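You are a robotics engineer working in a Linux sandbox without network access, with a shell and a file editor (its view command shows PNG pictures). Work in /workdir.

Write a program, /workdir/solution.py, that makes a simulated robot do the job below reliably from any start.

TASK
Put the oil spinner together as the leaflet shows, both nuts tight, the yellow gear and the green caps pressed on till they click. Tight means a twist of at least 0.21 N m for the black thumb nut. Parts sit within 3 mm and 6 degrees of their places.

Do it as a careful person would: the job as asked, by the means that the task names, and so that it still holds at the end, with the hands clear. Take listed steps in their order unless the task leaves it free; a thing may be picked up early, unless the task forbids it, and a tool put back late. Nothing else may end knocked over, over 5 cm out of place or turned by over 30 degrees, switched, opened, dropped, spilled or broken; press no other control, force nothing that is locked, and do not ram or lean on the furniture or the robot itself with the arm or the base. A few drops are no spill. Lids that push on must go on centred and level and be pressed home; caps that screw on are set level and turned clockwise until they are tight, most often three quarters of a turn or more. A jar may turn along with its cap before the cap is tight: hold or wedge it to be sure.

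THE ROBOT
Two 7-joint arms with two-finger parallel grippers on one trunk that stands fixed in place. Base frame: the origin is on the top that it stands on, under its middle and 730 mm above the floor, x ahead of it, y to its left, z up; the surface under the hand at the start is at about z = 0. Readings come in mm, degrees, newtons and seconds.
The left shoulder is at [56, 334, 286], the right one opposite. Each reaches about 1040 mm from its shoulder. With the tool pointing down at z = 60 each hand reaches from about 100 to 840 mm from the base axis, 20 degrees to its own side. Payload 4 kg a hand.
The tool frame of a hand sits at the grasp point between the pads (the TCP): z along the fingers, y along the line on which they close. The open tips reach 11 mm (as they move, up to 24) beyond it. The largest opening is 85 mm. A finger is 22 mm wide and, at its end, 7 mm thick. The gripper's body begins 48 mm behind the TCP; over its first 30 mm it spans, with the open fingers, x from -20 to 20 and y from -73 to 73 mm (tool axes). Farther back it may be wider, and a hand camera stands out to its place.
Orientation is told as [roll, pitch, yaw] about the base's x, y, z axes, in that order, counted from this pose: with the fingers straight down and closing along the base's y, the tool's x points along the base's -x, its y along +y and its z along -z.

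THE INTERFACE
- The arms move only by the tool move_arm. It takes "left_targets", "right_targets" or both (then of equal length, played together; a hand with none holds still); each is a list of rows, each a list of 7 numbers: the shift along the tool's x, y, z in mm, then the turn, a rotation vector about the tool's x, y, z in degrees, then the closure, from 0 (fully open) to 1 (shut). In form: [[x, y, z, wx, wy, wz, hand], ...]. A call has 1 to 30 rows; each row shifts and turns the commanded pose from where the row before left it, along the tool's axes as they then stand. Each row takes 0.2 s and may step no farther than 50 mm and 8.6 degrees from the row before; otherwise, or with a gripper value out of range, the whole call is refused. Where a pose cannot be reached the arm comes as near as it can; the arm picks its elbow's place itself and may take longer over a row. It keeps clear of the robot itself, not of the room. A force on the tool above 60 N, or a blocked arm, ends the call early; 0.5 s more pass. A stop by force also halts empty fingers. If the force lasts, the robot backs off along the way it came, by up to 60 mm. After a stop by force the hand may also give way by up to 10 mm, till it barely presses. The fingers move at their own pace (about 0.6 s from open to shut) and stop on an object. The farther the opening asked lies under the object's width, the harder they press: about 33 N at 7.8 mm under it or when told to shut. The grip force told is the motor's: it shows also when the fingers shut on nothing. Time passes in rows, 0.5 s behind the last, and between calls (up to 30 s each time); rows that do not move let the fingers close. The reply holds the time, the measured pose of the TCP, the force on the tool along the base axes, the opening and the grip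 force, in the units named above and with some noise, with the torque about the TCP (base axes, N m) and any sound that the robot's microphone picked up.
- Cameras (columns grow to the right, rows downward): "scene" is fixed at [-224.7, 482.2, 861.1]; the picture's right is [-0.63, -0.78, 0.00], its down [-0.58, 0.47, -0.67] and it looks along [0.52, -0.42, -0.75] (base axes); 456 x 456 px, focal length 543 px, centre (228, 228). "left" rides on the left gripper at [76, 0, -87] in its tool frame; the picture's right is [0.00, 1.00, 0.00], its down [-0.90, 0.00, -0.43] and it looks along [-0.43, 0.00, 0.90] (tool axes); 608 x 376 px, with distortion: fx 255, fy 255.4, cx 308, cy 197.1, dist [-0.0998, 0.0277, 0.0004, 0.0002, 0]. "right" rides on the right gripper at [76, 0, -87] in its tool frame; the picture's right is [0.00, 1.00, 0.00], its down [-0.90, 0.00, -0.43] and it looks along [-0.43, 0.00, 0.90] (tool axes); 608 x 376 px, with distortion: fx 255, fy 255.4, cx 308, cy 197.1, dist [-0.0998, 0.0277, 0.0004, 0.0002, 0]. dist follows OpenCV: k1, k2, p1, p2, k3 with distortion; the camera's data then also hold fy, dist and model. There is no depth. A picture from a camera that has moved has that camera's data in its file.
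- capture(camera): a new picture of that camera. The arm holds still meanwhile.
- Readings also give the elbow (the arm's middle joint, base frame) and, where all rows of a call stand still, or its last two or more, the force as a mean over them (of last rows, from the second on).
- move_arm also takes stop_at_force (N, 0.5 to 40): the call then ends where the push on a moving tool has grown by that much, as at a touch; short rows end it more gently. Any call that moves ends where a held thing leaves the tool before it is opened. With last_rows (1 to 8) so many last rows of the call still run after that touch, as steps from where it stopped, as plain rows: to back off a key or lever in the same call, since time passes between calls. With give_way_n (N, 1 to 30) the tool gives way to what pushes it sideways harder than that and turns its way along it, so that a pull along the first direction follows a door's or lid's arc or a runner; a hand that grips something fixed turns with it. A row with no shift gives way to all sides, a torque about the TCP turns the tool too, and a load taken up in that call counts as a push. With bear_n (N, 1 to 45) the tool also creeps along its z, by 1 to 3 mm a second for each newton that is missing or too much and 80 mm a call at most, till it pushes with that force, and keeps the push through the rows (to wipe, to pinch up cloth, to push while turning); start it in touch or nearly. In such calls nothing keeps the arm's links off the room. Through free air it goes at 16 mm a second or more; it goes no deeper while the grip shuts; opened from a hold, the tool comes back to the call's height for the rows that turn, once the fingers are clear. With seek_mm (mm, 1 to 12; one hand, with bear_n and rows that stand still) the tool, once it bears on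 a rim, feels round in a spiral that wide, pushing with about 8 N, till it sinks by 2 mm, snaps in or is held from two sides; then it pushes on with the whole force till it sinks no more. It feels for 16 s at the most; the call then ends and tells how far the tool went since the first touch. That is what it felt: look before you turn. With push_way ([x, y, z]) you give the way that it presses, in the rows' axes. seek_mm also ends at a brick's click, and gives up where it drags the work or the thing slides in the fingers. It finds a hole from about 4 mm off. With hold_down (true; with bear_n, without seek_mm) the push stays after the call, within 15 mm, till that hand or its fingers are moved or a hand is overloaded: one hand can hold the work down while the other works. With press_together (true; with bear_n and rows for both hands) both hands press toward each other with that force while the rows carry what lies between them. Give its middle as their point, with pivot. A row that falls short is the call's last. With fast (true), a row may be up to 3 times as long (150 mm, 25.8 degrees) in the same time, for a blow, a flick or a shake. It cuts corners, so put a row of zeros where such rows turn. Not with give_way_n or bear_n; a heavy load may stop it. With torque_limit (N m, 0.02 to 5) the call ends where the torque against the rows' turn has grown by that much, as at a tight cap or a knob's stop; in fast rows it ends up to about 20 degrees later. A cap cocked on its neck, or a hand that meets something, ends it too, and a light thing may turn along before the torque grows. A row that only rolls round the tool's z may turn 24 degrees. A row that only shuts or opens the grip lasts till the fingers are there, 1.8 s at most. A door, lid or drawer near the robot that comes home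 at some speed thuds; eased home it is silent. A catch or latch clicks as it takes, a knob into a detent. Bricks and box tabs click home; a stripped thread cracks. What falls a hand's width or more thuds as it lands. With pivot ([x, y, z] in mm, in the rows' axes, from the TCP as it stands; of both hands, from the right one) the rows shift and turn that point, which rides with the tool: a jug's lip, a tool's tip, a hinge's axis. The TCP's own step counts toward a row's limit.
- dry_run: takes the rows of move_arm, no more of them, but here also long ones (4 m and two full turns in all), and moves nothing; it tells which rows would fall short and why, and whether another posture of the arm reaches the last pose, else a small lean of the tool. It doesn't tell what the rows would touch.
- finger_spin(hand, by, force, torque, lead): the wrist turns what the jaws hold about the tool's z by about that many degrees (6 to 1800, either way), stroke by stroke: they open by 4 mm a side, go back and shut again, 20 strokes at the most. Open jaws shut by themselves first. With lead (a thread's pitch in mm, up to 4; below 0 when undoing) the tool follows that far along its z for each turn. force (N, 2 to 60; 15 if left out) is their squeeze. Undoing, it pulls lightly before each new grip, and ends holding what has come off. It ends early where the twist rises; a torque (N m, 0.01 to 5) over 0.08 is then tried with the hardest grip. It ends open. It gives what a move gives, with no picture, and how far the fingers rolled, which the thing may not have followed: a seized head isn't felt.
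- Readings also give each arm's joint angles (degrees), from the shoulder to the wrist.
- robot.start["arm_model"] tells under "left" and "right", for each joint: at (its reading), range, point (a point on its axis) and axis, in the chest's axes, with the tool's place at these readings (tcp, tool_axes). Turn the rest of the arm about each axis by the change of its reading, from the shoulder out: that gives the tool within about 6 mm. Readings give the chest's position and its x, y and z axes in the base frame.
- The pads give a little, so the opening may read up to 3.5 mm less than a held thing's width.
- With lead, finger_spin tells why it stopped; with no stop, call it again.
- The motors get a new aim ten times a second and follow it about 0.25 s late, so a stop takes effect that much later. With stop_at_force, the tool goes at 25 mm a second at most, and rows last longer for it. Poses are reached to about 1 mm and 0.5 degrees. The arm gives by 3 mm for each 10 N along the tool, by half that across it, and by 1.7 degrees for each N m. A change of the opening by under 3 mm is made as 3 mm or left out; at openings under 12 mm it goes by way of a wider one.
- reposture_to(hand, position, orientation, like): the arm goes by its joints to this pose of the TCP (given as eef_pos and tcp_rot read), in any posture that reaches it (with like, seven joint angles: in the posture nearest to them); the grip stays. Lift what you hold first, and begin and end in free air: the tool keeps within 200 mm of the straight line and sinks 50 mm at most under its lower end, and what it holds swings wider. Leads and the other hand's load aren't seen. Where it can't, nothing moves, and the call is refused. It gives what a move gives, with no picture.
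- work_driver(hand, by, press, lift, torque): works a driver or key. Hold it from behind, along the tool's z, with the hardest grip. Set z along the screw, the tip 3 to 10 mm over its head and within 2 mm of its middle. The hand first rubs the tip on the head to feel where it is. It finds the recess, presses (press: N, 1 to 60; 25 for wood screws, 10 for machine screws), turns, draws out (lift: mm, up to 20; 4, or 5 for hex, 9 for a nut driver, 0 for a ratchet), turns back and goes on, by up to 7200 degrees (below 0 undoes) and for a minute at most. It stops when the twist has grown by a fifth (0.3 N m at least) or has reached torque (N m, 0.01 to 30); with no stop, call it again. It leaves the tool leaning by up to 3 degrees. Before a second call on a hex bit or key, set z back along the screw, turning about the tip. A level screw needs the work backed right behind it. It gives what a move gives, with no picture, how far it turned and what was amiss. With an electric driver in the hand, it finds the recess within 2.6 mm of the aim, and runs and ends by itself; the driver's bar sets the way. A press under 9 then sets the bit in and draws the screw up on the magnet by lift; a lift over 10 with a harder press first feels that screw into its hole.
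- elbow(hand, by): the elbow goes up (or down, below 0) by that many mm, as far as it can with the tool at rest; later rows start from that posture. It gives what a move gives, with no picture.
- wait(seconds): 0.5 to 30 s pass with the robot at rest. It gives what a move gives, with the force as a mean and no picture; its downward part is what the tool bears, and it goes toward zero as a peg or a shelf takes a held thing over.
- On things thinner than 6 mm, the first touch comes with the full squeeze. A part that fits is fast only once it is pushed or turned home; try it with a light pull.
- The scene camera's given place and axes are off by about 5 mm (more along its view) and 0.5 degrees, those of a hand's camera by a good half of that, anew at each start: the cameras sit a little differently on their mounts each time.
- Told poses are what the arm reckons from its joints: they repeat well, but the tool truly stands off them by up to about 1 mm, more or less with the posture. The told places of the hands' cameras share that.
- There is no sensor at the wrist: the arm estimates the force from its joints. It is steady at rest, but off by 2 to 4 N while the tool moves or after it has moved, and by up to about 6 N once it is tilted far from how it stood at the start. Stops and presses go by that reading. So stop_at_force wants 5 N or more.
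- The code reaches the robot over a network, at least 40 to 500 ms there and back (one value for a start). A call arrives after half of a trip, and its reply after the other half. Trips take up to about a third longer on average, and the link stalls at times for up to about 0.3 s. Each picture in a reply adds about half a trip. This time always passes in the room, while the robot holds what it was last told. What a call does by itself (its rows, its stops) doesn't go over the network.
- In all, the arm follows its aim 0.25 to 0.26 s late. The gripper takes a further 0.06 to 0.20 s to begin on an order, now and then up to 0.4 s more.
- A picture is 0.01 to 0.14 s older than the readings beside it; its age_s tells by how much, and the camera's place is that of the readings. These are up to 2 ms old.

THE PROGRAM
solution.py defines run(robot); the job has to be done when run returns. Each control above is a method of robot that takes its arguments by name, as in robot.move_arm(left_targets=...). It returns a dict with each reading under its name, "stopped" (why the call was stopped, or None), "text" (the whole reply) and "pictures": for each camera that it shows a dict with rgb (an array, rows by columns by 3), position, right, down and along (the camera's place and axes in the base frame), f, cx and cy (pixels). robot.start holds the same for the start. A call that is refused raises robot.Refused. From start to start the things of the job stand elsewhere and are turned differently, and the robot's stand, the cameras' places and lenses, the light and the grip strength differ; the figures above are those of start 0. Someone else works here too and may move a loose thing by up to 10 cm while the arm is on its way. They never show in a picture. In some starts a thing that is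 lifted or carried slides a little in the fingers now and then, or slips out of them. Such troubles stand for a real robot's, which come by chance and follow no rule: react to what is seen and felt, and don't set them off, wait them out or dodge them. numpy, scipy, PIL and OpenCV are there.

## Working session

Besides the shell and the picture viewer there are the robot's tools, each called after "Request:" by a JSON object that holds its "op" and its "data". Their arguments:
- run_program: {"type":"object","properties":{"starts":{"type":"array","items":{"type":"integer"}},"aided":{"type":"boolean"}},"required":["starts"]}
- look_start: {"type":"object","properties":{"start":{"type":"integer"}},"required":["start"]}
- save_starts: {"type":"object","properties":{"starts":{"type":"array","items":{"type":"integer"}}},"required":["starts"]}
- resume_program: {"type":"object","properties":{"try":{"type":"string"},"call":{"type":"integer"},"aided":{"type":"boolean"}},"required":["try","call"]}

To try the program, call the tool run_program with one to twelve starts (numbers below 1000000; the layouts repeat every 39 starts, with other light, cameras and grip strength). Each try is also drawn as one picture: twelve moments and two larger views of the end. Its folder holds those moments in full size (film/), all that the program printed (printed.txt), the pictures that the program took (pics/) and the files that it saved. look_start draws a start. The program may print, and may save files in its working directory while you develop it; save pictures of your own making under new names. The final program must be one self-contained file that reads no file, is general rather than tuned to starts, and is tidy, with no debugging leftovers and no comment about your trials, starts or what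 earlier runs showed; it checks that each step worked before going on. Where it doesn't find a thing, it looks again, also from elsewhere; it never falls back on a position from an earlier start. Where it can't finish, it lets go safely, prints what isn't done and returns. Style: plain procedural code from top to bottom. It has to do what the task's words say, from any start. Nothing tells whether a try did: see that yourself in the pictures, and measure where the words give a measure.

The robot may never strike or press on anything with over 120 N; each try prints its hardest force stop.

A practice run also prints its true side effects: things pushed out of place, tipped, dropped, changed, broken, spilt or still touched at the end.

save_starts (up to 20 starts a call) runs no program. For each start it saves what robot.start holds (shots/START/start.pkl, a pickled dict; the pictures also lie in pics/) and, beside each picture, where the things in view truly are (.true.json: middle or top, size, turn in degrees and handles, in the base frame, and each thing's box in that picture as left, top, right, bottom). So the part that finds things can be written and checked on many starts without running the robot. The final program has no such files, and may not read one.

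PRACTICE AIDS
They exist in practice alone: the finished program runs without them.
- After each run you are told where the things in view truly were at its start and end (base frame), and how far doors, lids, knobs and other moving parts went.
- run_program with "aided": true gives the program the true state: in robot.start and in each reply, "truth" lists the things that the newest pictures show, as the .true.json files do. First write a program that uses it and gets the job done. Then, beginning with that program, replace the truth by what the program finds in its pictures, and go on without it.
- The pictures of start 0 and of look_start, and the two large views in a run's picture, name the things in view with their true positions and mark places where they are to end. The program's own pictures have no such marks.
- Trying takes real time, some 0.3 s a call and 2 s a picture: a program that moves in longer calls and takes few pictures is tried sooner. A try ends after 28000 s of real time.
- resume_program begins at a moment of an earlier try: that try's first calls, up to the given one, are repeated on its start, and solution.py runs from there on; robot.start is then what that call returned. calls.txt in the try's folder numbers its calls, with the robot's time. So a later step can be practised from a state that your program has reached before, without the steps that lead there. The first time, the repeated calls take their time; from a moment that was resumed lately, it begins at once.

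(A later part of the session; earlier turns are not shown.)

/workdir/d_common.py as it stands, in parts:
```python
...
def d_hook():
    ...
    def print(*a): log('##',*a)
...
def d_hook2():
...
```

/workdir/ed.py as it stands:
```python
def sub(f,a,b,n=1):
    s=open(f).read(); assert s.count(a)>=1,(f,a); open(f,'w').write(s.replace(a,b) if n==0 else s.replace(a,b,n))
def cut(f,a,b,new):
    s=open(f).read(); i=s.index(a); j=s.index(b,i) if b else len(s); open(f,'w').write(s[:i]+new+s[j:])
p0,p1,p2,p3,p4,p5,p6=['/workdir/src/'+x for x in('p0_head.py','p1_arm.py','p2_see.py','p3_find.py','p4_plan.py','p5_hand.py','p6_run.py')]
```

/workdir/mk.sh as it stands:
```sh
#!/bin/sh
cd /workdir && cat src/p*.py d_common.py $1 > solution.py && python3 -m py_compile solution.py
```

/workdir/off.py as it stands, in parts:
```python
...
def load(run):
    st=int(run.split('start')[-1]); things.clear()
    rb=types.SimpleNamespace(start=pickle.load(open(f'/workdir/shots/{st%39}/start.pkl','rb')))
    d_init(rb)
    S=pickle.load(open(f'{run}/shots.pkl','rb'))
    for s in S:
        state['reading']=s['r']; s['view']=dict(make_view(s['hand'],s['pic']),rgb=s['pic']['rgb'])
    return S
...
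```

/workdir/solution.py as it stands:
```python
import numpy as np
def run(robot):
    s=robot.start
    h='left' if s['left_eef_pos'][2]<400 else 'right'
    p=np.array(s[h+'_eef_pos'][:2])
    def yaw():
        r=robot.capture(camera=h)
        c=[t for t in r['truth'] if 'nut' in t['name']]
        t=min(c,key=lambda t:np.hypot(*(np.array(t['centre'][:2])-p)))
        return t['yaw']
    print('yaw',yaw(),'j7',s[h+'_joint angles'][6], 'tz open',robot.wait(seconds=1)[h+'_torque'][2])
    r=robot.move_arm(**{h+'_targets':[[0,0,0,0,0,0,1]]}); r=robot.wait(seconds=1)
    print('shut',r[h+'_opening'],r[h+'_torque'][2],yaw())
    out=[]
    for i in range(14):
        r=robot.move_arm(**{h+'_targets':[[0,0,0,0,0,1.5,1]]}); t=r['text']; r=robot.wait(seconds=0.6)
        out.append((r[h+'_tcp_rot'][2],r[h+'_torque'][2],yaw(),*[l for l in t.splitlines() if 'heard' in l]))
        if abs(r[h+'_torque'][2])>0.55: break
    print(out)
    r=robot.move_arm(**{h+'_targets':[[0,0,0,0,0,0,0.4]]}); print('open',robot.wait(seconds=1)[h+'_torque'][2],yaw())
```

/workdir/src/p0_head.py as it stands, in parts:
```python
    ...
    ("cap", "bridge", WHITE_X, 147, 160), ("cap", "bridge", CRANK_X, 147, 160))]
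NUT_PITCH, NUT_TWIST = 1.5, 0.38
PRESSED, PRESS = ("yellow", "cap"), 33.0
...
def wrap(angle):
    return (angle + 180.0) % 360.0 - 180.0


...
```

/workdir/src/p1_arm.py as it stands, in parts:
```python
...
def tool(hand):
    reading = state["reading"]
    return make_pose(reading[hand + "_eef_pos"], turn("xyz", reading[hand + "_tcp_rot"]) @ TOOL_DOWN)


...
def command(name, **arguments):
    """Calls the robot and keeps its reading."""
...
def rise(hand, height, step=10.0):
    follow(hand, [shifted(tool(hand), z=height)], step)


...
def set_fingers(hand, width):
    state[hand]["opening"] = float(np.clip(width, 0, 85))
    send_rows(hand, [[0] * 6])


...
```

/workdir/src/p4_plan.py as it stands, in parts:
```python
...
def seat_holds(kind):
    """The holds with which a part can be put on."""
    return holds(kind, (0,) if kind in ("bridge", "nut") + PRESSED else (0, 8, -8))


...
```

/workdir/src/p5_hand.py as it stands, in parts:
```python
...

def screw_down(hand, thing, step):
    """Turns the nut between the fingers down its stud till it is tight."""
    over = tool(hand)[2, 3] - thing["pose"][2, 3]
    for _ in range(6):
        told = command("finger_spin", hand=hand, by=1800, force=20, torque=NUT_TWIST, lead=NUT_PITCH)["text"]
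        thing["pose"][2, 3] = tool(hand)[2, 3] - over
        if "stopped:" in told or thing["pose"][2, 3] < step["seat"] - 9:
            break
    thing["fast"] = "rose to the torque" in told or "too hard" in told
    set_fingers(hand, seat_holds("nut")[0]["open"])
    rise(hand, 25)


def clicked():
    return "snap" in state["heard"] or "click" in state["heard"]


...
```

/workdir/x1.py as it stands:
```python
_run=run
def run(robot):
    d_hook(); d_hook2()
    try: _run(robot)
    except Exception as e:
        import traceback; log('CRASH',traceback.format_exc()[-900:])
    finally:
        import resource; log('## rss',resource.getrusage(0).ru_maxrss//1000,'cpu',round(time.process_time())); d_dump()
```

```bash
cd /workdir; grep -l "finger_spin\|torque" x*.py t*.py e1.py; for f in x2.py x3.py x4.py x5.py; do echo "--- $f"; head -40 $f | cut -c1-220; done; ls runs | awk -F_ '{print $1}' | uniq -c | awk '{printf "%s(%s) ",$2,$1}'
```

```text
x2.py
x9.py
x_lib.py
--- x2.py
def run(robot):
    DEV['log']=open('log.txt','w'); h='right'
    def show(tag,r): log(tag,r['t'],r['right_eef_pos'],r['right_tcp_rot'],'F',r['right_force'],'T',r['right_torque'],r['right_opening'],r['right_grasp_force'],[l for l in r['text'].split('\n') if not l.startswith(('t:','
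    for tq in (0.1,0.1,0.15,0.21,0.3,0.38,0.45,0.45,0.55,0.7,1.0):
        r=robot.finger_spin(hand=h,by=720,force=20,torque=tq,lead=1.5); show('spin %.2f'%tq,r)
--- x3.py
def run(robot):
    d_init(robot); d_hook()
    try:
        V=[]
        for h in HANDS: explore(h,V); log(h,len(V),state['reading']['t'])
    except Exception as e:
        import traceback; log('CRASH',traceback.format_exc()[-700:])
    finally:
        d_dump()
--- x4.py
def run(robot):
    d_hook(); d_hook2(); things.clear(); d_init(robot); state['mapped']=False
    rng=np.random.default_rng(int(abs(robot.start['left_eef_pos'][0])*10))
    try:
        find_parts()
        for thing in [t for t in things if t['kind'] in ('cap','yellow','nut','bush','white','crank')]:
            try:
                room=margins(height_map(thing))
                ways=[w for w in ways_to_take(thing['kind'],thing['pose'],(-25,25),room) if way_is_open(w[1],thing['kind'],w[3],w[2],30,room)]
                if not ways: continue
                h=ways[0][1]; calibrate(h); take(thing,ways[0])
                T=tool(h); t0=round_shoulder(h,T)[4]
                follow(h,[shifted(T,z=60)])
                G=shifted(T,z=rng.uniform(20,70))@make_pose([0,0,0],turn('y',-np.sign(t0)*rng.uniform(45,80)))
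                if not reachable(h,G[None],hand_points(30),1.0)[0]: G=shifted(T,z=120)
                follow(h,[G]); let_go(h); command('wait',seconds=3)
                thing['pose']=level_pose(*thing['pose'][:2,3])
                v=views_from(h,[view_pose(h,np.append(thing['pose'][:2,3],250),yaw_of(tool(h)))])
                c=[t for t in DEV['last']['truth'] if AB.get(t['name'])==thing['kind']]
                t=min(c,key=lambda t:np.hypot(*(t['centre'][:2]-thing['pose'][:2,3])))
                thing['pose']=level_pose(*t['centre'][:2]); log('## DROPPED',thing['kind'],t,len(SHOTS))
                for hh in (75,150):
                    n=len(SHOTS)
                    views_from(h,[view_pose(h,np.append(thing['pose'][:2,3],hh),yaw_of(tool(h))+y,100) for y in (0,120,240)])
                    for s in SHOTS[n:]: s['tag']='close'; s['of']=(things.index(thing) if 0 else [x is thing for x in things].index(True),hh,t)
            except Trouble as e:
                log('##',e); state['held']=None
    except Exception as e:
        import traceback; log('CRASH',traceback.format_exc()[-900:])
    finally: d_dump()
--- x5.py
def run(robot):
    d_hook(); d_hook2(); things.clear(); d_init(robot); state['mapped']=False
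    rng=np.random.default_rng(int(abs(robot.start['left_eef_pos'][0])*10))
    try:
        find_parts()
        for thing in [t for t in things if t['kind'] in ('cap','yellow','nut','bush','white','crank')]:
            step=next(s for s in STEPS if s['kind']==thing['kind'])
            try:
                room=margins(height_map(thing))
                ways=open_ways(thing,holds(thing['kind'],(-25,25)),room)
                if not ways: continue
                h=ways[0]['hand']; calibrate(h); take(thing,ways[0])
                T=tool(h); t0=round_shoulder(h,T)[4]
                follow(h,[shifted(T,z=60)])
                G=shifted(T,z=rng.uniform(20,70))@make_pose([0,0,0],turn('y',-np.sign(t0)*rng.uniform(45,80)))
                if not reachable(h,G[None],hand_points(30),1.0)[0]: G=shifted(T,z=120)
                follow(h,[G]); let_go(h); command('wait',seconds=3)
                thing['pose']=level_pose(*thing['pose'][:2,3]); thing['lost']=True
                print('DROPPED',thing['kind'])
            except Trouble as e:
                print('dropping',e); recover(step)
            for attempt in range(4):
                try:
                    state['whim']=attempt
                    if attempt: recover(step)
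                    if thing['lost']: find_again(thing,None)
                    for _ in range(4):
                        if fallen(thing['pose']): stand_up(thing,step)
                    if not fallen(thing['pose']): print('UPRIGHT',thing['kind']); break
                except Trouble as e:
                    print(e)
            state['whim']=0
        withdraw(STEPS[0])
    except Exception as e:
        import traceback; log('CRASH',traceback.format_exc()[-900:])
    finally: d_dump()
003(1) 004(1) 005(1) 006(1) 007(1) 008(2) 009(2) 010(1) 011(1) 012(1) 013(1) 014(1) 015(1) 016(1) 017(4) 018(4) 019(1) 020(4) 021(4) 022(3) 023(6) 024(4) 025(2) 026(6) 027(6) 028(8) 029(8) 030(1) 034(6) 035(6) 036(6) 037(1) 038(6) 039(6) 040(6) 041(6) 042(6) 043(6) 044(6) 045(6) 046(6) 047(1) 048(6) 049(6) 050(6) 051(1) 052(1) 053(1) 054(1) 055(1) 
```

```bash
cd /workdir; for d in runs/00* runs/01*; do if grep -q -i "torque\|twist\|crack" $d/printed.txt 2>/dev/null; then echo "== $d"; grep -i "torque\|twist\|crack" $d/printed.txt | cut -c1-260 | head -14; fi; done | head -120
```

```text
== runs/004_start0
left_torque: [0.27, -0.03, -0.09]
right_torque: [0.08, -0.13, 0.12]
left_torque: [0.26, -0.03, -0.1]
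right_torque: [0.2, -0.23, 0.07]
left_torque: [0.04, -0.29, 0.03]
right_torque: [0.15, -0.12, 0.08]
== runs/019_start1
{'left_eef_pos': [294.6, 67.0, 236.8], 'left_tcp_rot': [-0.8, 0.5, -41.9], 'left_force': [-0.6, 1.4, 0.3], 'left_torque': [-0.2, 0.11, -0.01], 'left_opening': 44.6, 'left_grasp_force': 0.1, 'left_joint angles': [-6.7, 32.7, -81.0, 106.5, 33.2, 71.1, 137.3], 'l
```

```bash
cd /workdir; for f in $(grep -l "^spin 0" runs/*/log.txt); do echo "== $f"; cut -c1-330 $f; done; python3 - <<'E'
import pickle
S=pickle.load(open('/workdir/runs/048_start331/shots.pkl','rb'))
print([t for t in S[-1]['truth'] if 'nut' in t['name']][0])
E
grep -h "screw_down" runs/048*/log.txt | grep "fingers rolled" | sed 's/.*\[.fingers/fingers/' | cut -c1-140 | sort | uniq -c | sort -k4 -n | head -50
```

```text
== runs/016_start0/log.txt
spin 0.10 600.9 [314.8, -97.1, 159.7] [0.4, 0.3, 93.0] F [0.5, 0.3, 1.9] T [0.03, -0.07, -0.01] 42.2 0.1 ['fingers rolled: 476.0', 'strokes: 5', 'stopped: the twist at the wrist rose to the torque asked for'] [(-89.0, 0.0), (-79.0, 134.0)]
spin 0.10 612.4 [314.7, -97.1, 159.6] [0.4, 0.3, 91.2] F [0.8, 0.9, 1.5] T [-0.07, 0.03, 0.0] 44.6 0.1 ['fingers rolled: 1.0', 'strokes: 2', 'stopped: the twist at the wrist rose to the torque asked for'] [(-89.0, 0.0), (-82.0, 134.0)]
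spin 0.15 623.9 [314.7, -97.1, 159.7] [0.4, 0.2, 89.6] F [0.7, 0.4, 2.1] T [-0.03, -0.17, 0.0] 44.6 0.1 ['fingers rolled: 2.0', 'strokes: 2', 'stopped: the twist at the wrist rose to the torque asked for'] [(-89.0, 0.0), (-84.0, 134.0)]
spin 0.21 635.6 [314.7, -96.9, 159.5] [0.3, 0.2, 83.1] F [-0.4, -0.7, 1.2] T [0.12, -0.32, 0.03] 44.6 0.0 ['fingers rolled: 2.0', 'strokes: 2', 'stopped: the twist at the wrist rose to the torque asked for'] [(-89.0, 0.0), (-89.0, 134.0)]
spin 0.30 647.9 [314.4, -97.4, 158.7] [0.2, 0.1, 64.1] F [0.3, 0.3, 1.4] T [0.03, 0.04, 0.04] 43.6 0.1 ['fingers rolled: 15.0', 'strokes: 2', 'stopped: the twist at the wrist rose to the torque asked for'] [(-89.0, 0.0), (-95.0, 134.0)]
spin 0.38 659.6 [314.4, -97.3, 158.4] [0.1, 0.2, 58.6] F [-0.6, 0.7, 2.5] T [-0.12, -0.14, -0.02] 41.6 0.0 ['fingers rolled: 1.0', 'strokes: 2', 'stopped: the twist at the wrist rose to the torque asked for'] [(-89.0, 0.0), (-100.0, 134.0)]
spin 0.45 671.2 [314.8, -97.0, 158.3] [0.0, 0.3, 56.4] F [1.1, -0.1, 0.8] T [0.09, 0.11, -0.04] 41.6 0.0 ['fingers rolled: 1.0', 'strokes: 2', 'stopped: the twist at the wrist rose to the torque asked for'] [(-89.0, 0.0), (-102.0, 134.0)]
spin 0.45 682.8 [314.8, -96.9, 158.1] [-0.1, 0.4, 54.3] F [-0.9, 0.2, -0.9] T [-0.06, -0.15, -0.1] 41.6 0.1 ['fingers rolled: 1.0', 'strokes: 2', 'stopped: the twist at the wrist rose to the torque asked for'] [(-89.0, 0.0), (-104.0, 134.0)]
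spin 0.55 694.5 [315.1, -96.7, 157.8] [-0.1, 0.4, 48.3] F [1.9, -0.9, 0.7] T [0.04, 0.24, -0.05] 41.6 0.0 ['fingers rolled: 1.0', 'strokes: 2', 'stopped: the twist at the wrist rose to the torque asked for'] [(-89.0, 0.0), (-110.0, 134.0)]
spin 0.70 735.5 [315.6, -96.5, 158.4] [0.2, 0.6, 31.3] F [1.4, 0.2, 1.6] T [0.05, 0.18, -0.12] 41.6 0.0 ['fingers rolled: 226.0', 'strokes: 4', 'stopped: the twist at the wrist rose to the torque asked for'] [(-89.0, 0.0), (-124.0, 134.0)]
spin 1.00 762.1 [314.8, -97.7, 157.7] [0.2, -0.7, 136.1] F [0.6, -0.8, 1.0] T [0.24, -0.03, 0.07] 41.9 0.1 ['fingers rolled: 63.0', 'strokes: 3', 'stopped: it turns too hard, or the strokes slip, at about 0.68 N m'] [(-89.0, 0.0), (-125.0, 134.0)]
{'name': 'black thumb nut', 'centre': [295.0, -110.0, 142.0], 'size': [30.0, 30.0, 16.0], 'yaw': 20.0, 'tilt': 0, 'foot_top_z': [134.0, 150.0]}
      1 fingers rolled: 309.0', 'strokes: 4', 'stopped: the twist at the wrist rose to the torque asked for']
      1 fingers rolled: 335.0', 'strokes: 4', 'stopped: the twist at the wrist rose to the torque asked for']
      1 fingers rolled: 342.0', 'strokes: 5', 'stopped: the twist at the wrist rose to the torque asked for']
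      1 fingers rolled: 360.0', 'strokes: 5', 'stopped: the twist at the wrist rose to the torque asked for']
      1 fingers rolled: 362.0', 'strokes: 5', 'stopped: the twist at the wrist rose to the torque asked for']
      1 fingers rolled: 372.0', 'strokes: 5', 'stopped: the twist at the wrist rose to the torque asked for']
      1 fingers rolled: 412.0', 'strokes: 5', 'stopped: the twist at the wrist rose to the torque asked for']
      1 fingers rolled: 489.0', 'strokes: 6', 'stopped: the twist at the wrist rose to the torque asked for']
      1 fingers rolled: 515.0', 'strokes: 5', 'stopped: the twist at the wrist rose to the torque asked for']
      1 fingers rolled: 552.0', 'strokes: 6', 'stopped: the twist at the wrist rose to the torque asked for']
      1 fingers rolled: 553.0', 'strokes: 6', 'stopped: the twist at the wrist rose to the torque asked for']
      1 fingers rolled: 592.0', 'strokes: 6', 'stopped: the twist at the wrist rose to the torque asked for']
      5 fingers rolled: 720.0', 'strokes: 5']
      2 fingers rolled: 870.0', 'strokes: 6']
      7 fingers rolled: 900.0', 'strokes: 6']
      2 fingers rolled: 910.0', 'strokes: 6']
      3 fingers rolled: 920.0', 'strokes: 6']
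      1 fingers rolled: 950.0', 'strokes: 6']
      1 fingers rolled: 960.0', 'strokes: 6']
      2 fingers rolled: 970.0', 'strokes: 6']
      1 fingers rolled: 980.0', 'strokes: 6']
```

```bash
cd /workdir; cat > x10.py <<'E'
_run=run
class Done(Exception): pass
def run(robot):
    global screw_down
    d_hook(); d_hook2(); N=[0]
    def ny(hand):
        r=command('capture',camera=hand); p=tool(hand)[:2,3]
        t=min([t for t in r['truth'] if 'nut' in t['name']],key=lambda t:np.hypot(*(t['centre'][:2]-p)))
        b=[t['yaw'] for t in r['truth'] if 'base' in t['name']]
        return t['yaw'],b
    def screw_down(hand,thing,step):
        over = tool(hand)[2, 3] - thing["pose"][2, 3]
        for _ in range(6):
            told = command("finger_spin", hand=hand, by=1800, force=20, torque=NUT_TWIST, lead=NUT_PITCH)["text"]
            thing["pose"][2, 3] = tool(hand)[2, 3] - over
            if "stopped:" in told or thing["pose"][2, 3] < step["seat"] - 9: break
        thing["fast"]=True
        y0,b0=ny(hand); out=[]
        for tq in (0.38,0.38,0.45,0.55,0.7,1.0,1.0):
            t=command("finger_spin", hand=hand, by=720, force=20, torque=tq, lead=NUT_PITCH)["text"]
            y,b=ny(hand); L=t.splitlines()
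            out.append('%.2f:%d%s%s'%(tq,wrap(y0-y),''.join('(slip %s)'%l.split('about')[-1] for l in L if 'too hard' in l),''.join(l for l in L if 'heard' in l)))
        builtins.print(hand,' '.join(out),'base',b0,b)
        set_fingers(hand, seat_holds("nut")[0]["open"]); rise(hand, 25)
        N[0]+=1
        if N[0]==2: raise Done
    try: _run(robot)
    except Done: pass
    except Exception as e:
        import traceback; builtins.print('CRASH',traceback.format_exc()[-900:])
E
./mk.sh x10.py
```

```text
(no output)
```

Request:
{"op": "run_program", "data": {"starts": [335,336,337,338,339,340], "aided": true}}

```text
start 335: the program ran to its end; ended at 1713 s after 618 calls; force stops 0; side effects: none; picture: runs/056_start335/film.png
truly, at the start (base frame, mm): spinner base middle [245.0, 211.0, 77.0], turned -90.0 degrees; red rubber pad middle [94.0, 233.0, 5.0], turned 107.0 degrees; steel tub middle [70.0, 543.0, 37.0], turned -174.0 degrees; brass bush middle [305.0, -141.0, 5.0], turned 94.0 degrees; sieve basket middle [349.0, 522.0, 50.0], turned 169.0 degrees; clear lid middle [476.0, -98.0, 13.0], turned 81.0 degrees; blue gear bridge middle [345.0, 179.0, 19.0], turned -90.0 degrees; white gear middle [352.0, -57.0, 6.0], turned -94.0 degrees; orange crank wheel middle [78.0, 87.0, 23.0], turned 94.0 degrees; small yellow gear middle [252.0, 27.0, 12.0], turned -137.0 degrees; black thumb nut middle [410.0, 266.0, 8.0], turned 124.0 degrees; black thumb nut middle [354.0, 370.0, 8.0], turned 175.0 degrees; green axle cap middle [200.0, 16.0, 9.0], turned 94.0 degrees; green axle cap middle [401.0, 208.0, 9.0], turned 133.0 degrees; leaflet middle [584.0, 210.0, 133.0], turned -90.0 degrees; pink fried cracker middle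 [296.0, -280.0, 38.0], turned -90.0 degrees
truly, at the end (base frame, mm): spinner base middle [245.0, 211.0, 77.0], turned -90.0 degrees; steel tub middle [245.0, 240.0, 61.0], turned 139.0 degrees; sieve basket middle [244.0, 240.0, 100.0], turned 103.0 degrees; clear lid middle [245.0, 240.0, 105.0], turned 130.0 degrees; blue gear bridge middle [244.0, 212.0, 141.0], turned -90.0 degrees; white gear middle [352.0, -57.0, 6.0], turned -94.0 degrees; orange crank wheel middle [78.0, 87.0, 23.0], turned 94.0 degrees; small yellow gear middle [252.0, 27.0, 12.0], turned -137.0 degrees; black thumb nut middle [244.0, 90.0, 142.0], turned 102.0 degrees; black thumb nut middle [245.0, 332.0, 142.0], turned 125.0 degrees; green axle cap middle [200.0, 16.0, 9.0], turned 94.0 degrees; green axle cap middle [401.0, 208.0, 9.0], turned 133.0 degrees; leaflet middle [584.0, 210.0, 133.0], turned -90.0 degrees; yellow fried cracker middle [240.0, -280.0, 38.0], turned -90.0 degrees; pink fried cracker middle [296.0, -280.0, 38.0], turned -90.0 degrees; black fried cracker middle [184.0, -280.0, 38.0], turned -90.0 degrees
left 0.38:2 0.38:5 0.45:10 0.55:14 0.70:17 1.00:21 1.00:22(slip  0.82 N m) base [-90.0] [-90.0]
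left 0.38:3 0.38:6 0.45:11 0.55:13 0.70:16 1.00:20(slip  0.79 N m) 1.00:21(slip  0.72 N m) base [-90.0] [-90.0]

start 336: the program ran to its end; ended at 1878 s after 587 calls; force stops 0; side effects: none; picture: runs/056_start336/film.png
truly, at the start (base frame, mm): spinner base middle [290.0, 209.0, 77.0], turned -95.0 degrees; steel tub middle [266.0, 476.0, 37.0], turned -60.0 degrees; brass bush middle [363.0, -131.0, 5.0], turned -11.0 degrees; sieve basket middle [497.0, 539.0, 50.0], turned 74.0 degrees; clear lid middle [523.0, -119.0, 13.0], turned 66.0 degrees; blue gear bridge middle [393.0, 152.0, 19.0], turned -92.0 degrees; white gear middle [276.0, -22.0, 6.0], turned 129.0 degrees; orange crank wheel middle [201.0, -50.0, 23.0], turned -97.0 degrees; small yellow gear middle [394.0, -62.0, 12.0], turned 101.0 degrees; black thumb nut middle [465.0, 292.0, 8.0], turned 156.0 degrees; green axle cap middle [464.0, 431.0, 9.0], turned -20.0 degrees; green axle cap middle [470.0, 247.0, 9.0], turned 24.0 degrees; leaflet middle [610.0, 206.0, 133.0], turned -90.0 degrees; pink fried cracker middle [346.0, -330.0, 38.0], turned -90.0 degrees; yellow fried cracker middle [290.0, -330.0, 38.0], turned -90.0 degrees; short brown divider middle [432.0, -330.0, 27.0], turned -90.0 degrees
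truly, at the end (base frame, mm): spinner base middle [290.0, 209.0, 77.0], turned -95.0 degrees; steel tub middle [292.0, 238.0, 61.0], turned -127.0 degrees; sieve basket middle [292.0, 239.0, 100.0], turned 24.0 degrees; clear lid middle [292.0, 239.0, 105.0], turned 92.0 degrees; blue gear bridge middle [289.0, 209.0, 141.0], turned -95.0 degrees; white gear middle [276.0, -22.0, 6.0], turned 129.0 degrees; orange crank wheel middle [201.0, -50.0, 23.0], turned -97.0 degrees; small yellow gear middle [394.0, -62.0, 12.0], turned 101.0 degrees; black thumb nut middle [300.0, 330.0, 142.0], turned 101.0 degrees; black thumb nut middle [280.0, 89.0, 142.0], turned -141.0 degrees; green axle cap middle [464.0, 431.0, 9.0], turned -20.0 degrees; green axle cap middle [470.0, 247.0, 9.0], turned 24.0 degrees; leaflet middle [610.0, 206.0, 133.0], turned -90.0 degrees; yellow fried cracker middle [290.0, -330.0, 38.0], turned -90.0 degrees; black fried cracker middle [234.0, -330.0, 38.0], turned -90.0 degrees; pink fried cracker middle [346.0, -330.0, 38.0], turned -90.0 degrees
left 0.38:1 0.38:2 0.45:15 0.55:17 0.70:19 1.00:22(slip  0.84 N m) 1.00:24 base [-95.0] [-95.0]
left 0.38:3 0.38:6 0.45:10 0.55:14 0.70:18 1.00:21 1.00:24 base [-95.0] [-95.0]

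start 337: the program ran to its end; ended at 1915 s after 677 calls; force stops 0; side effects: none; picture: runs/056_start337/film.png
truly, at the start (base frame, mm): spinner base middle [174.0, 39.0, 77.0], turned 76.0 degrees; red rubber pad middle [475.0, -63.0, 5.0], turned -27.0 degrees; steel tub middle [215.0, 358.0, 37.0], turned -86.0 degrees; brass bush middle [361.0, -407.0, 5.0], turned 114.0 degrees; sieve basket middle [463.0, 364.0, 50.0], turned 158.0 degrees; clear lid middle [437.0, -274.0, 13.0], turned -89.0 degrees; blue gear bridge middle [405.0, 11.0, 19.0], turned -90.0 degrees; white gear middle [199.0, -151.0, 6.0], turned 22.0 degrees; orange crank wheel middle [232.0, -291.0, 23.0], turned 22.0 degrees; small yellow gear middle [309.0, 41.0, 12.0], turned 51.0 degrees; black thumb nut middle [336.0, 153.0, 8.0], turned -109.0 degrees; black thumb nut middle [335.0, 256.0, 8.0], turned -6.0 degrees; green axle cap middle [470.0, -128.0, 9.0], turned 15.0 degrees; green axle cap middle [279.0, -160.0, 9.0], turned 150.0 degrees; leaflet middle [634.0, 10.0, 133.0], turned -90.0 degrees; long cream divider middle [508.0, -480.0, 27.0], turned -90.0 degrees
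truly, at the end (base frame, mm): spinner base middle [174.0, 39.0, 77.0], turned 76.0 degrees; steel tub middle [168.0, 11.0, 61.0], turned 113.0 degrees; sieve basket middle [167.0, 11.0, 100.0], turned 84.0 degrees; clear lid middle [168.0, 11.0, 105.0], turned -34.0 degrees; blue gear bridge middle [174.0, 40.0, 141.0], turned 77.0 degrees; white gear middle [199.0, -151.0, 6.0], turned 22.0 degrees; orange crank wheel middle [232.0, -291.0, 23.0], turned 22.0 degrees; small yellow gear middle [309.0, 41.0, 12.0], turned 51.0 degrees; black thumb nut middle [146.0, -78.0, 142.0], turned -64.0 degrees; black thumb nut middle [203.0, 157.0, 142.0], turned -39.0 degrees; green axle cap middle [470.0, -128.0, 9.0], turned 15.0 degrees; green axle cap middle [279.0, -160.0, 9.0], turned 150.0 degrees
right 0.38:4 0.38:12 0.45:14 0.55:15 0.70:20 1.00:22 1.00:25 base [76.0] [76.0]
right 0.38:4 0.38:7 0.45:9 0.55:11 0.70:14 1.00:15(slip  0.73 N m) 1.00:16(slip  0.70 N m) base [76.0] [76.0]

start 338: the program ran to its end; ended at 1861 s after 551 calls; force stops 0; side effects: none; picture: runs/056_start338/film.png
truly, at the start (base frame, mm): spinner base middle [309.0, 199.0, 77.0], turned -87.0 degrees; red rubber pad middle [129.0, 50.0, 5.0], turned -94.0 degrees; steel tub middle [188.0, 496.0, 37.0], turned -1.0 degrees; brass bush middle [127.0, 166.0, 5.0], turned -164.0 degrees; sieve basket middle [510.0, 563.0, 50.0], turned 126.0 degrees; clear lid middle [379.0, -51.0, 13.0], turned -93.0 degrees; blue gear bridge middle [425.0, 182.0, 19.0], turned -86.0 degrees; white gear middle [198.0, 58.0, 6.0], turned -37.0 degrees; orange crank wheel middle [230.0, -130.0, 23.0], turned 84.0 degrees; small yellow gear middle [318.0, -163.0, 12.0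], turned -107.0 degrees; black thumb nut middle [358.0, 408.0, 8.0], turned -54.0 degrees; black thumb nut middle [504.0, 344.0, 8.0], turned 163.0 degrees; green axle cap middle [202.0, 120.0, 9.0], turned -36.0 degrees; green axle cap middle [271.0, 1.0, 9.0], turned 158.0 degrees; pink fried cracker middle [346.0, -280.0, 38.0], turned -90.0 degrees; yellow fried cracker middle [290.0, -280.0, 38.0], turned -90.0 degrees
truly, at the end (base frame, mm): spinner base middle [309.0, 199.0, 77.0], turned -87.0 degrees; steel tub middle [307.0, 228.0, 61.0], turned -88.0 degrees; sieve basket middle [307.0, 228.0, 100.0], turned 77.0 degrees; clear lid middle [306.0, 227.0, 105.0], turned -75.0 degrees; blue gear bridge middle [309.0, 198.0, 141.0], turned -87.0 degrees; white gear middle [198.0, 58.0, 6.0], turned -37.0 degrees; orange crank wheel middle [230.0, -130.0, 23.0], turned 84.0 degrees; small yellow gear middle [318.0, -163.0, 12.0], turned -107.0 degrees; black thumb nut middle [316.0, 78.0, 142.0], turned -162.0 degrees; black thumb nut middle [302.0, 320.0, 142.0], turned -120.0 degrees; green axle cap middle [202.0, 120.0, 9.0], turned -36.0 degrees; green axle cap middle [271.0, 1.0, 9.0], turned 158.0 degrees; leaflet middle [634.0, 210.0, 133.0], turned -90.0 degrees; short brown divider middle [432.0, -280.0, 27.0], turned -90.0 degrees; slotted block middle [470.0, -280.0, 9.0], turned -90.0 degrees
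left 0.38:2 0.38:2 0.45:12 0.55:18 0.70:20 1.00:25 1.00:27 base [-87.0] [-87.0]
left 0.38:2 0.38:10 0.45:17 0.55:18 0.70:21 1.00:24(slip  0.83 N m) 1.00:26(slip  0.95 N m) base [-87.0] [-87.0]

start 339: the program ran to its end; ended at 1572 s after 544 calls; force stops 0; side effects: none; picture: runs/056_start339/film.png
truly, at the start (base frame, mm): spinner base middle [300.0, 108.0, 77.0], turned -89.0 degrees; red rubber pad middle [163.0, 95.0, 5.0], turned -68.0 degrees; steel tub middle [198.0, 435.0, 37.0], turned -82.0 degrees; brass bush middle [236.0, -212.0, 5.0], turned -172.0 degrees; sieve basket middle [395.0, 410.0, 50.0], turned 9.0 degrees; clear lid middle [489.0, -178.0, 13.0], turned -85.0 degrees; blue gear bridge middle [400.0, 112.0, 19.0], turned -91.0 degrees; white gear middle [91.0, -159.0, 6.0], turned 118.0 degrees; orange crank wheel middle [287.0, -113.0, 23.0], turned -51.0 degrees; small yellow gear middle [176.0, -80.0, 12.0], turned 101.0 degrees; black thumb nut middle [111.0, 239.0, 8.0], turned -40.0 degrees; black thumb nut middle [356.0, 292.0, 8.0], turned -97.0 degrees; green axle cap middle [410.0, 275.0, 9.0], turned 67.0 degrees; green axle cap middle [470.0, 57.0, 9.0], turned -44.0 degrees; leaflet middle [616.0, 145.0, 133.0], turned -93.0 degrees; pink fried cracker middle [346.0, -380.0, 38.0], turned -90.0 degrees
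truly, at the end (base frame, mm): spinner base middle [300.0, 108.0, 77.0], turned -89.0 degrees; steel tub middle [300.0, 136.0, 61.0], turned -18.0 degrees; sieve basket middle [299.0, 137.0, 100.0], turned -51.0 degrees; clear lid middle [300.0, 137.0, 105.0], turned -83.0 degrees; blue gear bridge middle [301.0, 108.0, 141.0], turned -89.0 degrees; white gear middle [91.0, -159.0, 6.0], turned 118.0 degrees; orange crank wheel middle [287.0, -113.0, 23.0], turned -51.0 degrees; small yellow gear middle [176.0, -80.0, 12.0], turned 101.0 degrees; black thumb nut middle [298.0, 229.0, 142.0], turned 134.0 degrees; black thumb nut middle [302.0, -13.0, 142.0], turned 151.0 degrees; green axle cap middle [410.0, 275.0, 9.0], turned 67.0 degrees; green axle cap middle [470.0, 57.0, 9.0], turned -44.0 degrees; leaflet middle [616.0, 145.0, 133.0], turned -93.0 degrees; yellow fried cracker middle [290.0, -380.0, 38.0], turned -90.0 degrees; pink fried cracker middle [346.0, -380.0, 38.0], turned -90.0 degrees; black fried cracker middle [234.0, -380.0, 38.0], turned -90.0 degrees
right 0.38:2 0.38:5 0.45:7 0.55:10 0.70:11 1.00:14(slip  0.91 N m) 1.00:17 base [-89.0] [-89.0]
right 0.38:7 0.38:10 0.45:14 0.55:19 0.70:23 1.00:26 1.00:28(slip  0.91 N m) base [-89.0] [-89.0]

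start 340: the program ran to its end; ended at 1805 s after 589 calls; force stops 0; side effects: none; picture: runs/056_start340/film.png
truly, at the start (base frame, mm): spinner base middle [206.0, -99.0, 77.0], turned -94.0 degrees; red rubber pad middle [-29.0, -260.0, 5.0], turned -72.0 degrees; steel tub middle [70.0, 178.0, 37.0], turned 109.0 degrees; brass bush middle [78.0, -80.0, 5.0], turned 3.0 degrees; sieve basket middle [258.0, 173.0, 50.0], turned -163.0 degrees; clear lid middle [279.0, -358.0, 13.0], turned -146.0 degrees; blue gear bridge middle [305.0, -89.0, 19.0], turned -90.0 degrees; white gear middle [-8.0, -148.0, 6.0], turned 137.0 degrees; orange crank wheel middle [19.0, -437.0, 23.0], turned -67.0 degrees; small yellow gear middle [354.0, -119.0, 12.0], turned 98.0 degrees; black thumb nut middle [391.0, 111.0, 8.0], turned -101.0 degrees; black thumb nut middle [368.0, 2.0, 8.0], turned -21.0 degrees; green axle cap middle [350.0, -179.0, 9.0], turned 29.0 degrees; green axle cap middle [97.0, -158.0, 9.0], turned 45.0 degrees; long cream divider middle [408.0, -580.0, 27.0], turned -90.0 degrees; leaflet middle [534.0, -90.0, 133.0], turned -90.0 degrees
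truly, at the end (base frame, mm): spinner base middle [206.0, -99.0, 77.0], turned -94.0 degrees; steel tub middle [209.0, -71.0, 61.0], turned 75.0 degrees; sieve basket middle [209.0, -70.0, 100.0], turned -179.0 degrees; clear lid middle [209.0, -71.0, 105.0], turned -135.0 degrees; blue gear bridge middle [206.0, -100.0, 141.0], turned -94.0 degrees; white gear middle [-8.0, -148.0, 6.0], turned 137.0 degrees; orange crank wheel middle [19.0, -437.0, 23.0], turned -67.0 degrees; small yellow gear middle [354.0, -119.0, 12.0], turned 98.0 degrees; black thumb nut middle [197.0, -220.0, 142.0], turned 124.0 degrees; black thumb nut middle [215.0, 21.0, 142.0], turned 26.0 degrees; green axle cap middle [350.0, -179.0, 9.0], turned 29.0 degrees; green axle cap middle [97.0, -158.0, 9.0], turned 45.0 degrees; leaflet middle [534.0, -90.0, 133.0], turned -90.0 degrees; yellow fried cracker middle [190.0, -580.0, 38.0], turned -90.0 degrees; pink fried cracker middle [246.0, -580.0, 38.0], turned -90.0 degrees; black fried cracker middle [134.0, -580.0, 38.0], turned -90.0 degrees
left 0.38:3 0.38:7 0.45:10 0.55:11(slip  0.46 N m) 0.70:12(slip  0.54 N m) 1.00:13 1.00:13(slip  0.12 N m) base [-94.0] [-94.0]
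left 0.38:3 0.38:5 0.45:7 0.55:8(slip  0.50 N m) 0.70:11(slip  0.55 N m) 1.00:12 1.00:14 base [-94.0] [-94.0]
```

```bash
cd /workdir; grep -h "HOME nut" runs/048*/log.txt | cut -c1-150 | head -12; python3 - <<'E'
from ed import *
cut(p5,'def screw_down(','def clicked(','''def screw_down(hand, thing, step):
    """Turns the nut between the fingers down its stud till it is tight; the twist is a rough reading, so it must rise twice."""
    over, stops = tool(hand)[2, 3] - thing["pose"][2, 3], 0
    for _ in range(7):
        told = command("finger_spin", hand=hand, by=1800, force=20, torque=NUT_TWIST, lead=NUT_PITCH)["text"]
        thing["pose"][2, 3] = tool(hand)[2, 3] - over
        tight = "rose to the torque" in told or "too hard" in told
        stops = stops + 1 if tight else 0
        if stops == 2 or not tight and ("stopped:" in told or thing["pose"][2, 3] < step["seat"] - 9):
            break
    thing["fast"] = stops == 2
    set_fingers(hand, seat_holds("nut")[0]["open"])
    rise(hand, 25)


''')
sub(p5,'"""Turns the nut between the fingers down its stud till it is tight; the twist is a rough reading, so it must rise twice."""','"""Turns the nut between the fingers down its stud till the twist, which is only estimated, has stopped it twice."""')
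sub(p0,'NUT_PITCH, NUT_TWIST = 1.5, 0.38','NUT_PITCH, NUT_TWIST = 1.5, 0.45')
E
./mk.sh x1.py
```

```text
   HOME nut True 134.0 [(np.float64(0.51), [0.4, -0.6, 0.0]), (np.float64(0.5), [0.4, -0.7, 0.5]), (np.float64(0.21), [-1.6, 0.4, 13.8])] col 0.59 [([
   HOME nut True 134.0 [(np.float64(0.6), [0.2, 0.1, 1.0]), (np.float64(0.62), [0.2, 0.1, 1.4]), (np.float64(0.25), [0.5, 0.1, 8.5])] col 0.98 [([165.
   HOME nut True 134.0 [(np.float64(0.6), [-0.1, 0.0, 0.0]), (np.float64(0.6), [-0.1, -0.3, 0.8]), (np.float64(0.26), [0.1, -0.8, 8.3])] col 0.90 [([2
   HOME nut True 134.0 [(np.float64(0.54), [-0.3, -1.0, 0.3]), (np.float64(0.53), [-0.3, -0.9, 1.1]), (np.float64(0.24), [-0.0, 0.8, 9.9])] col 0.96 [
   HOME nut True 134.0 [(np.float64(0.54), [-0.0, -0.0, -0.1]), (np.float64(0.55), [0.2, -0.7, 1.4]), (np.float64(0.25), [0.3, -0.5, 8.3])] col 0.98 [
   HOME nut True 134.0 [(np.float64(0.6), [-0.2, -1.4, 1.4]), (np.float64(0.59), [-0.1, -1.3, 1.9]), (np.float64(0.44), [0.9, -0.5, 5.3])] col 0.99 [(
   HOME nut True 134.0 [(np.float64(0.6), [-0.0, -0.3, 1.5]), (np.float64(0.62), [0.1, -0.5, 2.0]), (np.float64(0.32), [-0.5, 0.3, 5.8])] col 0.97 [([
   HOME nut True 134.0 [(np.float64(0.64), [0.1, 0.0, 2.1]), (np.float64(0.65), [0.2, 0.1, 2.6]), (np.float64(0.28), [0.3, 1.1, 10.2])] col 0.99 [([31
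   HOME nut True 134.0 [(np.float64(0.56), [0.0, -0.1, 0.4]), (np.float64(0.58), [0.0, -0.3, 0.8]), (np.float64(0.23), [0.2, -0.2, 8.8])] col 0.95 [([
   HOME nut True 134.0 [(np.float64(0.62), [-0.3, -1.2, 1.0]), (np.float64(0.61), [-0.2, -1.2, 1.4]), (np.float64(0.34), [0.3, -0.2, 5.8])] col 0.99 [
   HOME nut True 134.0 [(np.float64(0.67), [0.1, -0.5, 1.0]), (np.float64(0.67), [0.1, -0.7, 1.4]), (np.float64(0.2), [-0.3, -0.5, 11.8])] col 0.61 [(
   HOME nut True 134.0 [(np.float64(0.6), [-0.1, -0.3, 0.7]), (np.float64(0.59), [0.0, -0.1, 1.4]), (np.float64(0.27), [0.1, 1.7, 10.4])] col 0.93 [([
```

Request:
{"op": "run_program", "data": {"starts": [340,341,342,343,344,345], "aided": true}}

```text
start 340: the program ran to its end; ended at 1958 s after 930 calls; force stops 0; side effects: none; picture: runs/057_start340/film.png
truly, at the start (base frame, mm): spinner base middle [206.0, -99.0, 77.0], turned -94.0 degrees; red rubber pad middle [-29.0, -260.0, 5.0], turned -72.0 degrees; steel tub middle [70.0, 178.0, 37.0], turned 109.0 degrees; brass bush middle [78.0, -80.0, 5.0], turned 3.0 degrees; sieve basket middle [258.0, 173.0, 50.0], turned -163.0 degrees; clear lid middle [279.0, -358.0, 13.0], turned -146.0 degrees; blue gear bridge middle [305.0, -89.0, 19.0], turned -90.0 degrees; white gear middle [-8.0, -148.0, 6.0], turned 137.0 degrees; orange crank wheel middle [19.0, -437.0, 23.0], turned -67.0 degrees; small yellow gear middle [354.0, -119.0, 12.0], turned 98.0 degrees; black thumb nut middle [391.0, 111.0, 8.0], turned -101.0 degrees; black thumb nut middle [368.0, 2.0, 8.0], turned -21.0 degrees; green axle cap middle [350.0, -179.0, 9.0], turned 29.0 degrees; green axle cap middle [97.0, -158.0, 9.0], turned 45.0 degrees; long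 cream divider middle [408.0, -580.0, 27.0], turned -90.0 degrees; leaflet middle [534.0, -90.0, 133.0], turned -90.0 degrees
truly, at the end (base frame, mm): spinner base middle [206.0, -99.0, 77.0], turned -94.0 degrees; steel tub middle [209.0, -71.0, 61.0], turned 56.0 degrees; sieve basket middle [208.0, -70.0, 100.0], turned 177.0 degrees; clear lid middle [208.0, -70.0, 105.0], turned -135.0 degrees; blue gear bridge middle [206.0, -99.0, 141.0], turned -94.0 degrees; white gear middle [206.0, -100.0, 140.0], turned 102.0 degrees; orange crank wheel middle [202.0, -150.0, 157.0], turned -94.0 degrees; small yellow gear middle [208.0, -70.0, 147.0], turned 72.0 degrees; black thumb nut middle [197.0, -220.0, 142.0], turned 135.0 degrees; black thumb nut middle [215.0, 22.0, 142.0], turned 32.0 degrees; green axle cap middle [202.0, -150.0, 156.0], turned 31.0 degrees; green axle cap middle [206.0, -100.0, 156.0], turned 81.0 degrees

start 341: the program ran to its end; ended at 1487 s after 649 calls; force stops 0; side effects: none; picture: runs/057_start341/film.png
truly, at the start (base frame, mm): spinner base middle [176.0, 90.0, 77.0], turned -97.0 degrees; red rubber pad middle [133.0, -142.0, 5.0], turned -152.0 degrees; steel tub middle [249.0, 484.0, 37.0], turned 94.0 degrees; brass bush middle [248.0, -160.0, 5.0], turned -12.0 degrees; sieve basket middle [456.0, 457.0, 50.0], turned -9.0 degrees; clear lid middle [538.0, -201.0, 13.0], turned 86.0 degrees; blue gear bridge middle [405.0, 111.0, 19.0], turned -90.0 degrees; white gear middle [461.0, 64.0, 6.0], turned 179.0 degrees; orange crank wheel middle [343.0, -156.0, 23.0], turned -7.0 degrees; small yellow gear middle [299.0, 88.0, 12.0], turned -17.0 degrees; black thumb nut middle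 [354.0, 55.0, 8.0], turned -145.0 degrees; black thumb nut middle [312.0, 193.0, 8.0], turned -118.0 degrees; green axle cap middle [336.0, 143.0, 9.0], turned -47.0 degrees; green axle cap middle [364.0, 306.0, 9.0], turned 99.0 degrees; leaflet middle [617.0, 118.0, 133.0], turned -86.0 degrees; pink fried cracker middle [346.0, -380.0, 38.0], turned -90.0 degrees
truly, at the end (base frame, mm): spinner base middle [176.0, 90.0, 77.0], turned -97.0 degrees; steel tub middle [180.0, 118.0, 61.0], turned -18.0 degrees; sieve basket middle [180.0, 119.0, 100.0], turned -90.0 degrees; clear lid middle [180.0, 119.0, 105.0], turned 136.0 degrees; blue gear bridge middle [176.0, 90.0, 141.0], turned -97.0 degrees; white gear middle [175.0, 89.0, 140.0], turned 82.0 degrees; orange crank wheel middle [169.0, 40.0, 157.0], turned -97.0 degrees; small yellow gear middle [180.0, 119.0, 147.0], turned 53.0 degrees; black thumb nut middle [161.0, -30.0, 142.0], turned -142.0 degrees; black thumb nut middle [192.0, 210.0, 142.0], turned -131.0 degrees; green axle cap middle [175.0, 89.0, 155.0], turned -24.0 degrees; green axle cap middle [169.0, 40.0, 155.0], turned 105.0 degrees

start 342: the program ran to its end; ended at 1724 s after 768 calls; force stops 0; side effects: none; picture: runs/057_start342/film.png
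truly, at the start (base frame, mm): spinner base middle [306.0, 47.0, 77.0], turned -93.0 degrees; red rubber pad middle [149.0, -170.0, 5.0], turned 39.0 degrees; steel tub middle [226.0, 385.0, 37.0], turned -42.0 degrees; brass bush middle [463.0, -110.0, 5.0], turned -123.0 degrees; sieve basket middle [443.0, 402.0, 50.0], turned 128.0 degrees; clear lid middle [502.0, -245.0, 13.0], turned 0.0 degrees; blue gear bridge middle [405.0, 61.0, 19.0], turned -90.0 degrees; white gear middle [132.0, -13.0, 6.0], turned 88.0 degrees; orange crank wheel middle [310.0, -184.0, 23.0], turned -145.0 degrees; small yellow gear middle [489.0, -29.0, 12.0], turned -89.0 degrees; black thumb nut middle [483.0, 186.0, 8.0], turned 176.0 degrees; black thumb nut middle [452.0, 136.0, 8.0], turned -87.0 degrees; green axle cap middle [187.0, 13.0, 9.0], turned 54.0 degrees; green axle cap middle [473.0, 63.0, 9.0], turned 148.0 degrees; leaflet middle [626.0, 91.0, 133.0], turned -90.0 degrees; pink fried cracker middle [346.0, -430.0, 38.0], turned -90.0 degrees
truly, at the end (base frame, mm): spinner base middle [306.0, 47.0, 77.0], turned -93.0 degrees; steel tub middle [308.0, 76.0, 61.0], turned -16.0 degrees; sieve basket middle [308.0, 75.0, 100.0], turned 65.0 degrees; clear lid middle [308.0, 76.0, 105.0], turned 42.0 degrees; blue gear bridge middle [307.0, 46.0, 141.0], turned -93.0 degrees; white gear middle [307.0, 45.0, 140.0], turned 131.0 degrees; orange crank wheel middle [304.0, -4.0, 157.0], turned -91.0 degrees; small yellow gear middle [308.0, 75.0, 147.0], turned 166.0 degrees; black thumb nut middle [301.0, -74.0, 142.0], turned 159.0 degrees; black thumb nut middle [312.0, 168.0, 142.0], turned 87.0 degrees; green axle cap middle [307.0, 45.0, 155.0], turned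 122.0 degrees; green axle cap middle [305.0, -5.0, 155.0], turned -100.0 degrees

start 343: the program ran to its end; ended at 1570 s after 716 calls; force stops 0; side effects: none; picture: runs/057_start343/film.png
truly, at the start (base frame, mm): spinner base middle [291.0, 162.0, 77.0], turned -86.0 degrees; red rubber pad middle [68.0, -142.0, 5.0], turned 47.0 degrees; steel tub middle [231.0, 428.0, 37.0], turned 128.0 degrees; brass bush middle [287.0, -56.0, 5.0], turned 122.0 degrees; sieve basket middle [529.0, 459.0, 50.0], turned -175.0 degrees; clear lid middle [371.0, -183.0, 13.0], turned -71.0 degrees; blue gear bridge middle [406.0, 112.0, 19.0], turned -94.0 degrees; white gear middle [196.0, -112.0, 6.0], turned 146.0 degrees; orange crank wheel middle [155.0, 97.0, 23.0], turned 43.0 degrees; small yellow gear middle [365.0, -59.0, 12.0], turned -123.0 degrees; black thumb nut middle [413.0, 326.0, 8.0], turned 7.0 degrees; black thumb nut middle [466.0, 349.0, 8.0], turned -49.0 degrees; green axle cap middle [460.0, 190.0, 9.0], turned -110.0 degrees; green axle cap middle [468.0, 25.0, 9.0], turned 60.0 degrees; leaflet middle [634.0, 110.0, 133.0], turned -90.0 degrees; short brown divider middle [432.0, -380.0, 27.0], turned -90.0 degrees
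truly, at the end (base frame, mm): spinner base middle [291.0, 162.0, 77.0], turned -86.0 degrees; steel tub middle [290.0, 191.0, 61.0], turned 99.0 degrees; sieve basket middle [290.0, 191.0, 100.0], turned 144.0 degrees; clear lid middle [291.0, 191.0, 105.0], turned -37.0 degrees; blue gear bridge middle [291.0, 162.0, 141.0], turned -86.0 degrees; white gear middle [292.0, 161.0, 140.0], turned 135.0 degrees; orange crank wheel middle [295.0, 111.0, 157.0], turned -86.0 degrees; small yellow gear middle [290.0, 191.0, 147.0], turned -146.0 degrees; black thumb nut middle [300.0, 41.0, 142.0], turned -86.0 degrees; black thumb nut middle [283.0, 282.0, 142.0], turned -132.0 degrees; green axle cap middle [295.0, 111.0, 155.0], turned -168.0 degrees; green axle cap middle [292.0, 161.0, 155.0], turned -34.0 degrees

start 344: the program ran to its end; ended at 1745 s after 705 calls; force stops 0; side effects: none; picture: runs/057_start344/film.png
truly, at the start (base frame, mm): spinner base middle [145.0, 620.0, 77.0], turned -18.0 degrees; red rubber pad middle [237.0, 476.0, 5.0], turned 81.0 degrees; steel tub middle [196.0, 868.0, 37.0], turned -117.0 degrees; brass bush middle [353.0, 119.0, 5.0], turned -13.0 degrees; sieve basket middle [400.0, 813.0, 50.0], turned 168.0 degrees; clear lid middle [439.0, 256.0, 13.0], turned -91.0 degrees; blue gear bridge middle [330.0, 511.0, 19.0], turned -89.0 degrees; white gear middle [392.0, 456.0, 6.0], turned 101.0 degrees; orange crank wheel middle [192.0, 204.0, 23.0], turned -23.0 degrees; small yellow gear middle [336.0, 260.0, 12.0], turned -75.0 degrees; black thumb nut middle [465.0, 647.0, 8.0], turned -11.0 degrees; black thumb nut middle [470.0, 459.0, 8.0], turned -71.0 degrees; green axle cap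 middle [486.0, 514.0, 9.0], turned 124.0 degrees; green axle cap middle [489.0, 566.0, 9.0], turned 67.0 degrees; pink fried cracker middle [346.0, 20.0, 38.0], turned -90.0 degrees; yellow fried cracker middle [290.0, 20.0, 38.0], turned -90.0 degrees
truly, at the end (base frame, mm): spinner base middle [145.0, 619.0, 77.0], turned -18.0 degrees; steel tub middle [118.0, 628.0, 61.0], turned -147.0 degrees; sieve basket middle [118.0, 628.0, 100.0], turned 175.0 degrees; clear lid middle [118.0, 628.0, 105.0], turned 6.0 degrees; blue gear bridge middle [144.0, 620.0, 141.0], turned -18.0 degrees; white gear middle [145.0, 620.0, 140.0], turned 83.0 degrees; orange crank wheel middle [192.0, 605.0, 157.0], turned -18.0 degrees; small yellow gear middle [118.0, 628.0, 147.0], turned 86.0 degrees; black thumb nut middle [30.0, 656.0, 142.0], turned -89.0 degrees; black thumb nut middle [260.0, 582.0, 142.0], turned 140.0 degrees; green axle cap middle [145.0, 620.0, 155.0], turned 108.0 degrees; green axle cap middle [193.0, 605.0, 155.0], turned -110.0 degrees

start 345: the program ran to its end; ended at 541 s after 270 calls; force stops 0; side effects: none; picture: runs/057_start345/film.png
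truly, at the start (base frame, mm): spinner base middle [296.0, -4.0, 77.0], turned -93.0 degrees; red rubber pad middle [180.0, -50.0, 5.0], turned -136.0 degrees; steel tub middle [239.0, 380.0, 37.0], turned 26.0 degrees; brass bush middle [219.0, -322.0, 5.0], turned 105.0 degrees; sieve basket middle [453.0, 365.0, 50.0], turned -65.0 degrees; clear lid middle [434.0, -251.0, 13.0], turned -99.0 degrees; blue gear bridge middle [418.0, 104.0, 19.0], turned -88.0 degrees; white gear middle [61.0, -208.0, 6.0], turned -28.0 degrees; orange crank wheel middle [320.0, -385.0, 23.0], turned 174.0 degrees; small yellow gear middle [46.0, -80.0, 12.0], turned 58.0 degrees; black thumb nut middle [359.0, 223.0, 8.0], turned -113.0 degrees; black thumb nut middle [185.0, 70.0, 8.0], turned -63.0 degrees; green axle cap middle [506.0, -31.0, 9.0], turned 170.0 degrees; green axle cap middle [500.0, 137.0, 9.0], turned 157.0 degrees; leaflet middle [634.0, 10.0, 133.0], turned -90.0 degrees; pink fried cracker middle [346.0, -480.0, 38.0], turned -90.0 degrees
truly, at the end (base frame, mm): spinner base middle [296.0, -4.0, 77.0], turned -93.0 degrees; steel tub middle [298.0, 25.0, 61.0], turned 37.0 degrees; brass bush middle [288.0, -81.0, 24.0], turned -149.0 degrees; sieve basket middle [453.0, 365.0, 50.0], turned -65.0 degrees; clear lid middle [434.0, -251.0, 13.0], turned -99.0 degrees; blue gear bridge middle [418.0, 104.0, 19.0], turned -88.0 degrees; white gear middle [61.0, -208.0, 6.0], turned -28.0 degrees; orange crank wheel middle [320.0, -385.0, 23.0], turned 174.0 degrees; small yellow gear middle [46.0, -80.0, 12.0], turned 58.0 degrees; black thumb nut middle [359.0, 223.0, 8.0], turned -113.0 degrees; black thumb nut middle [185.0, 70.0, 8.0], turned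 -63.0 degrees
```

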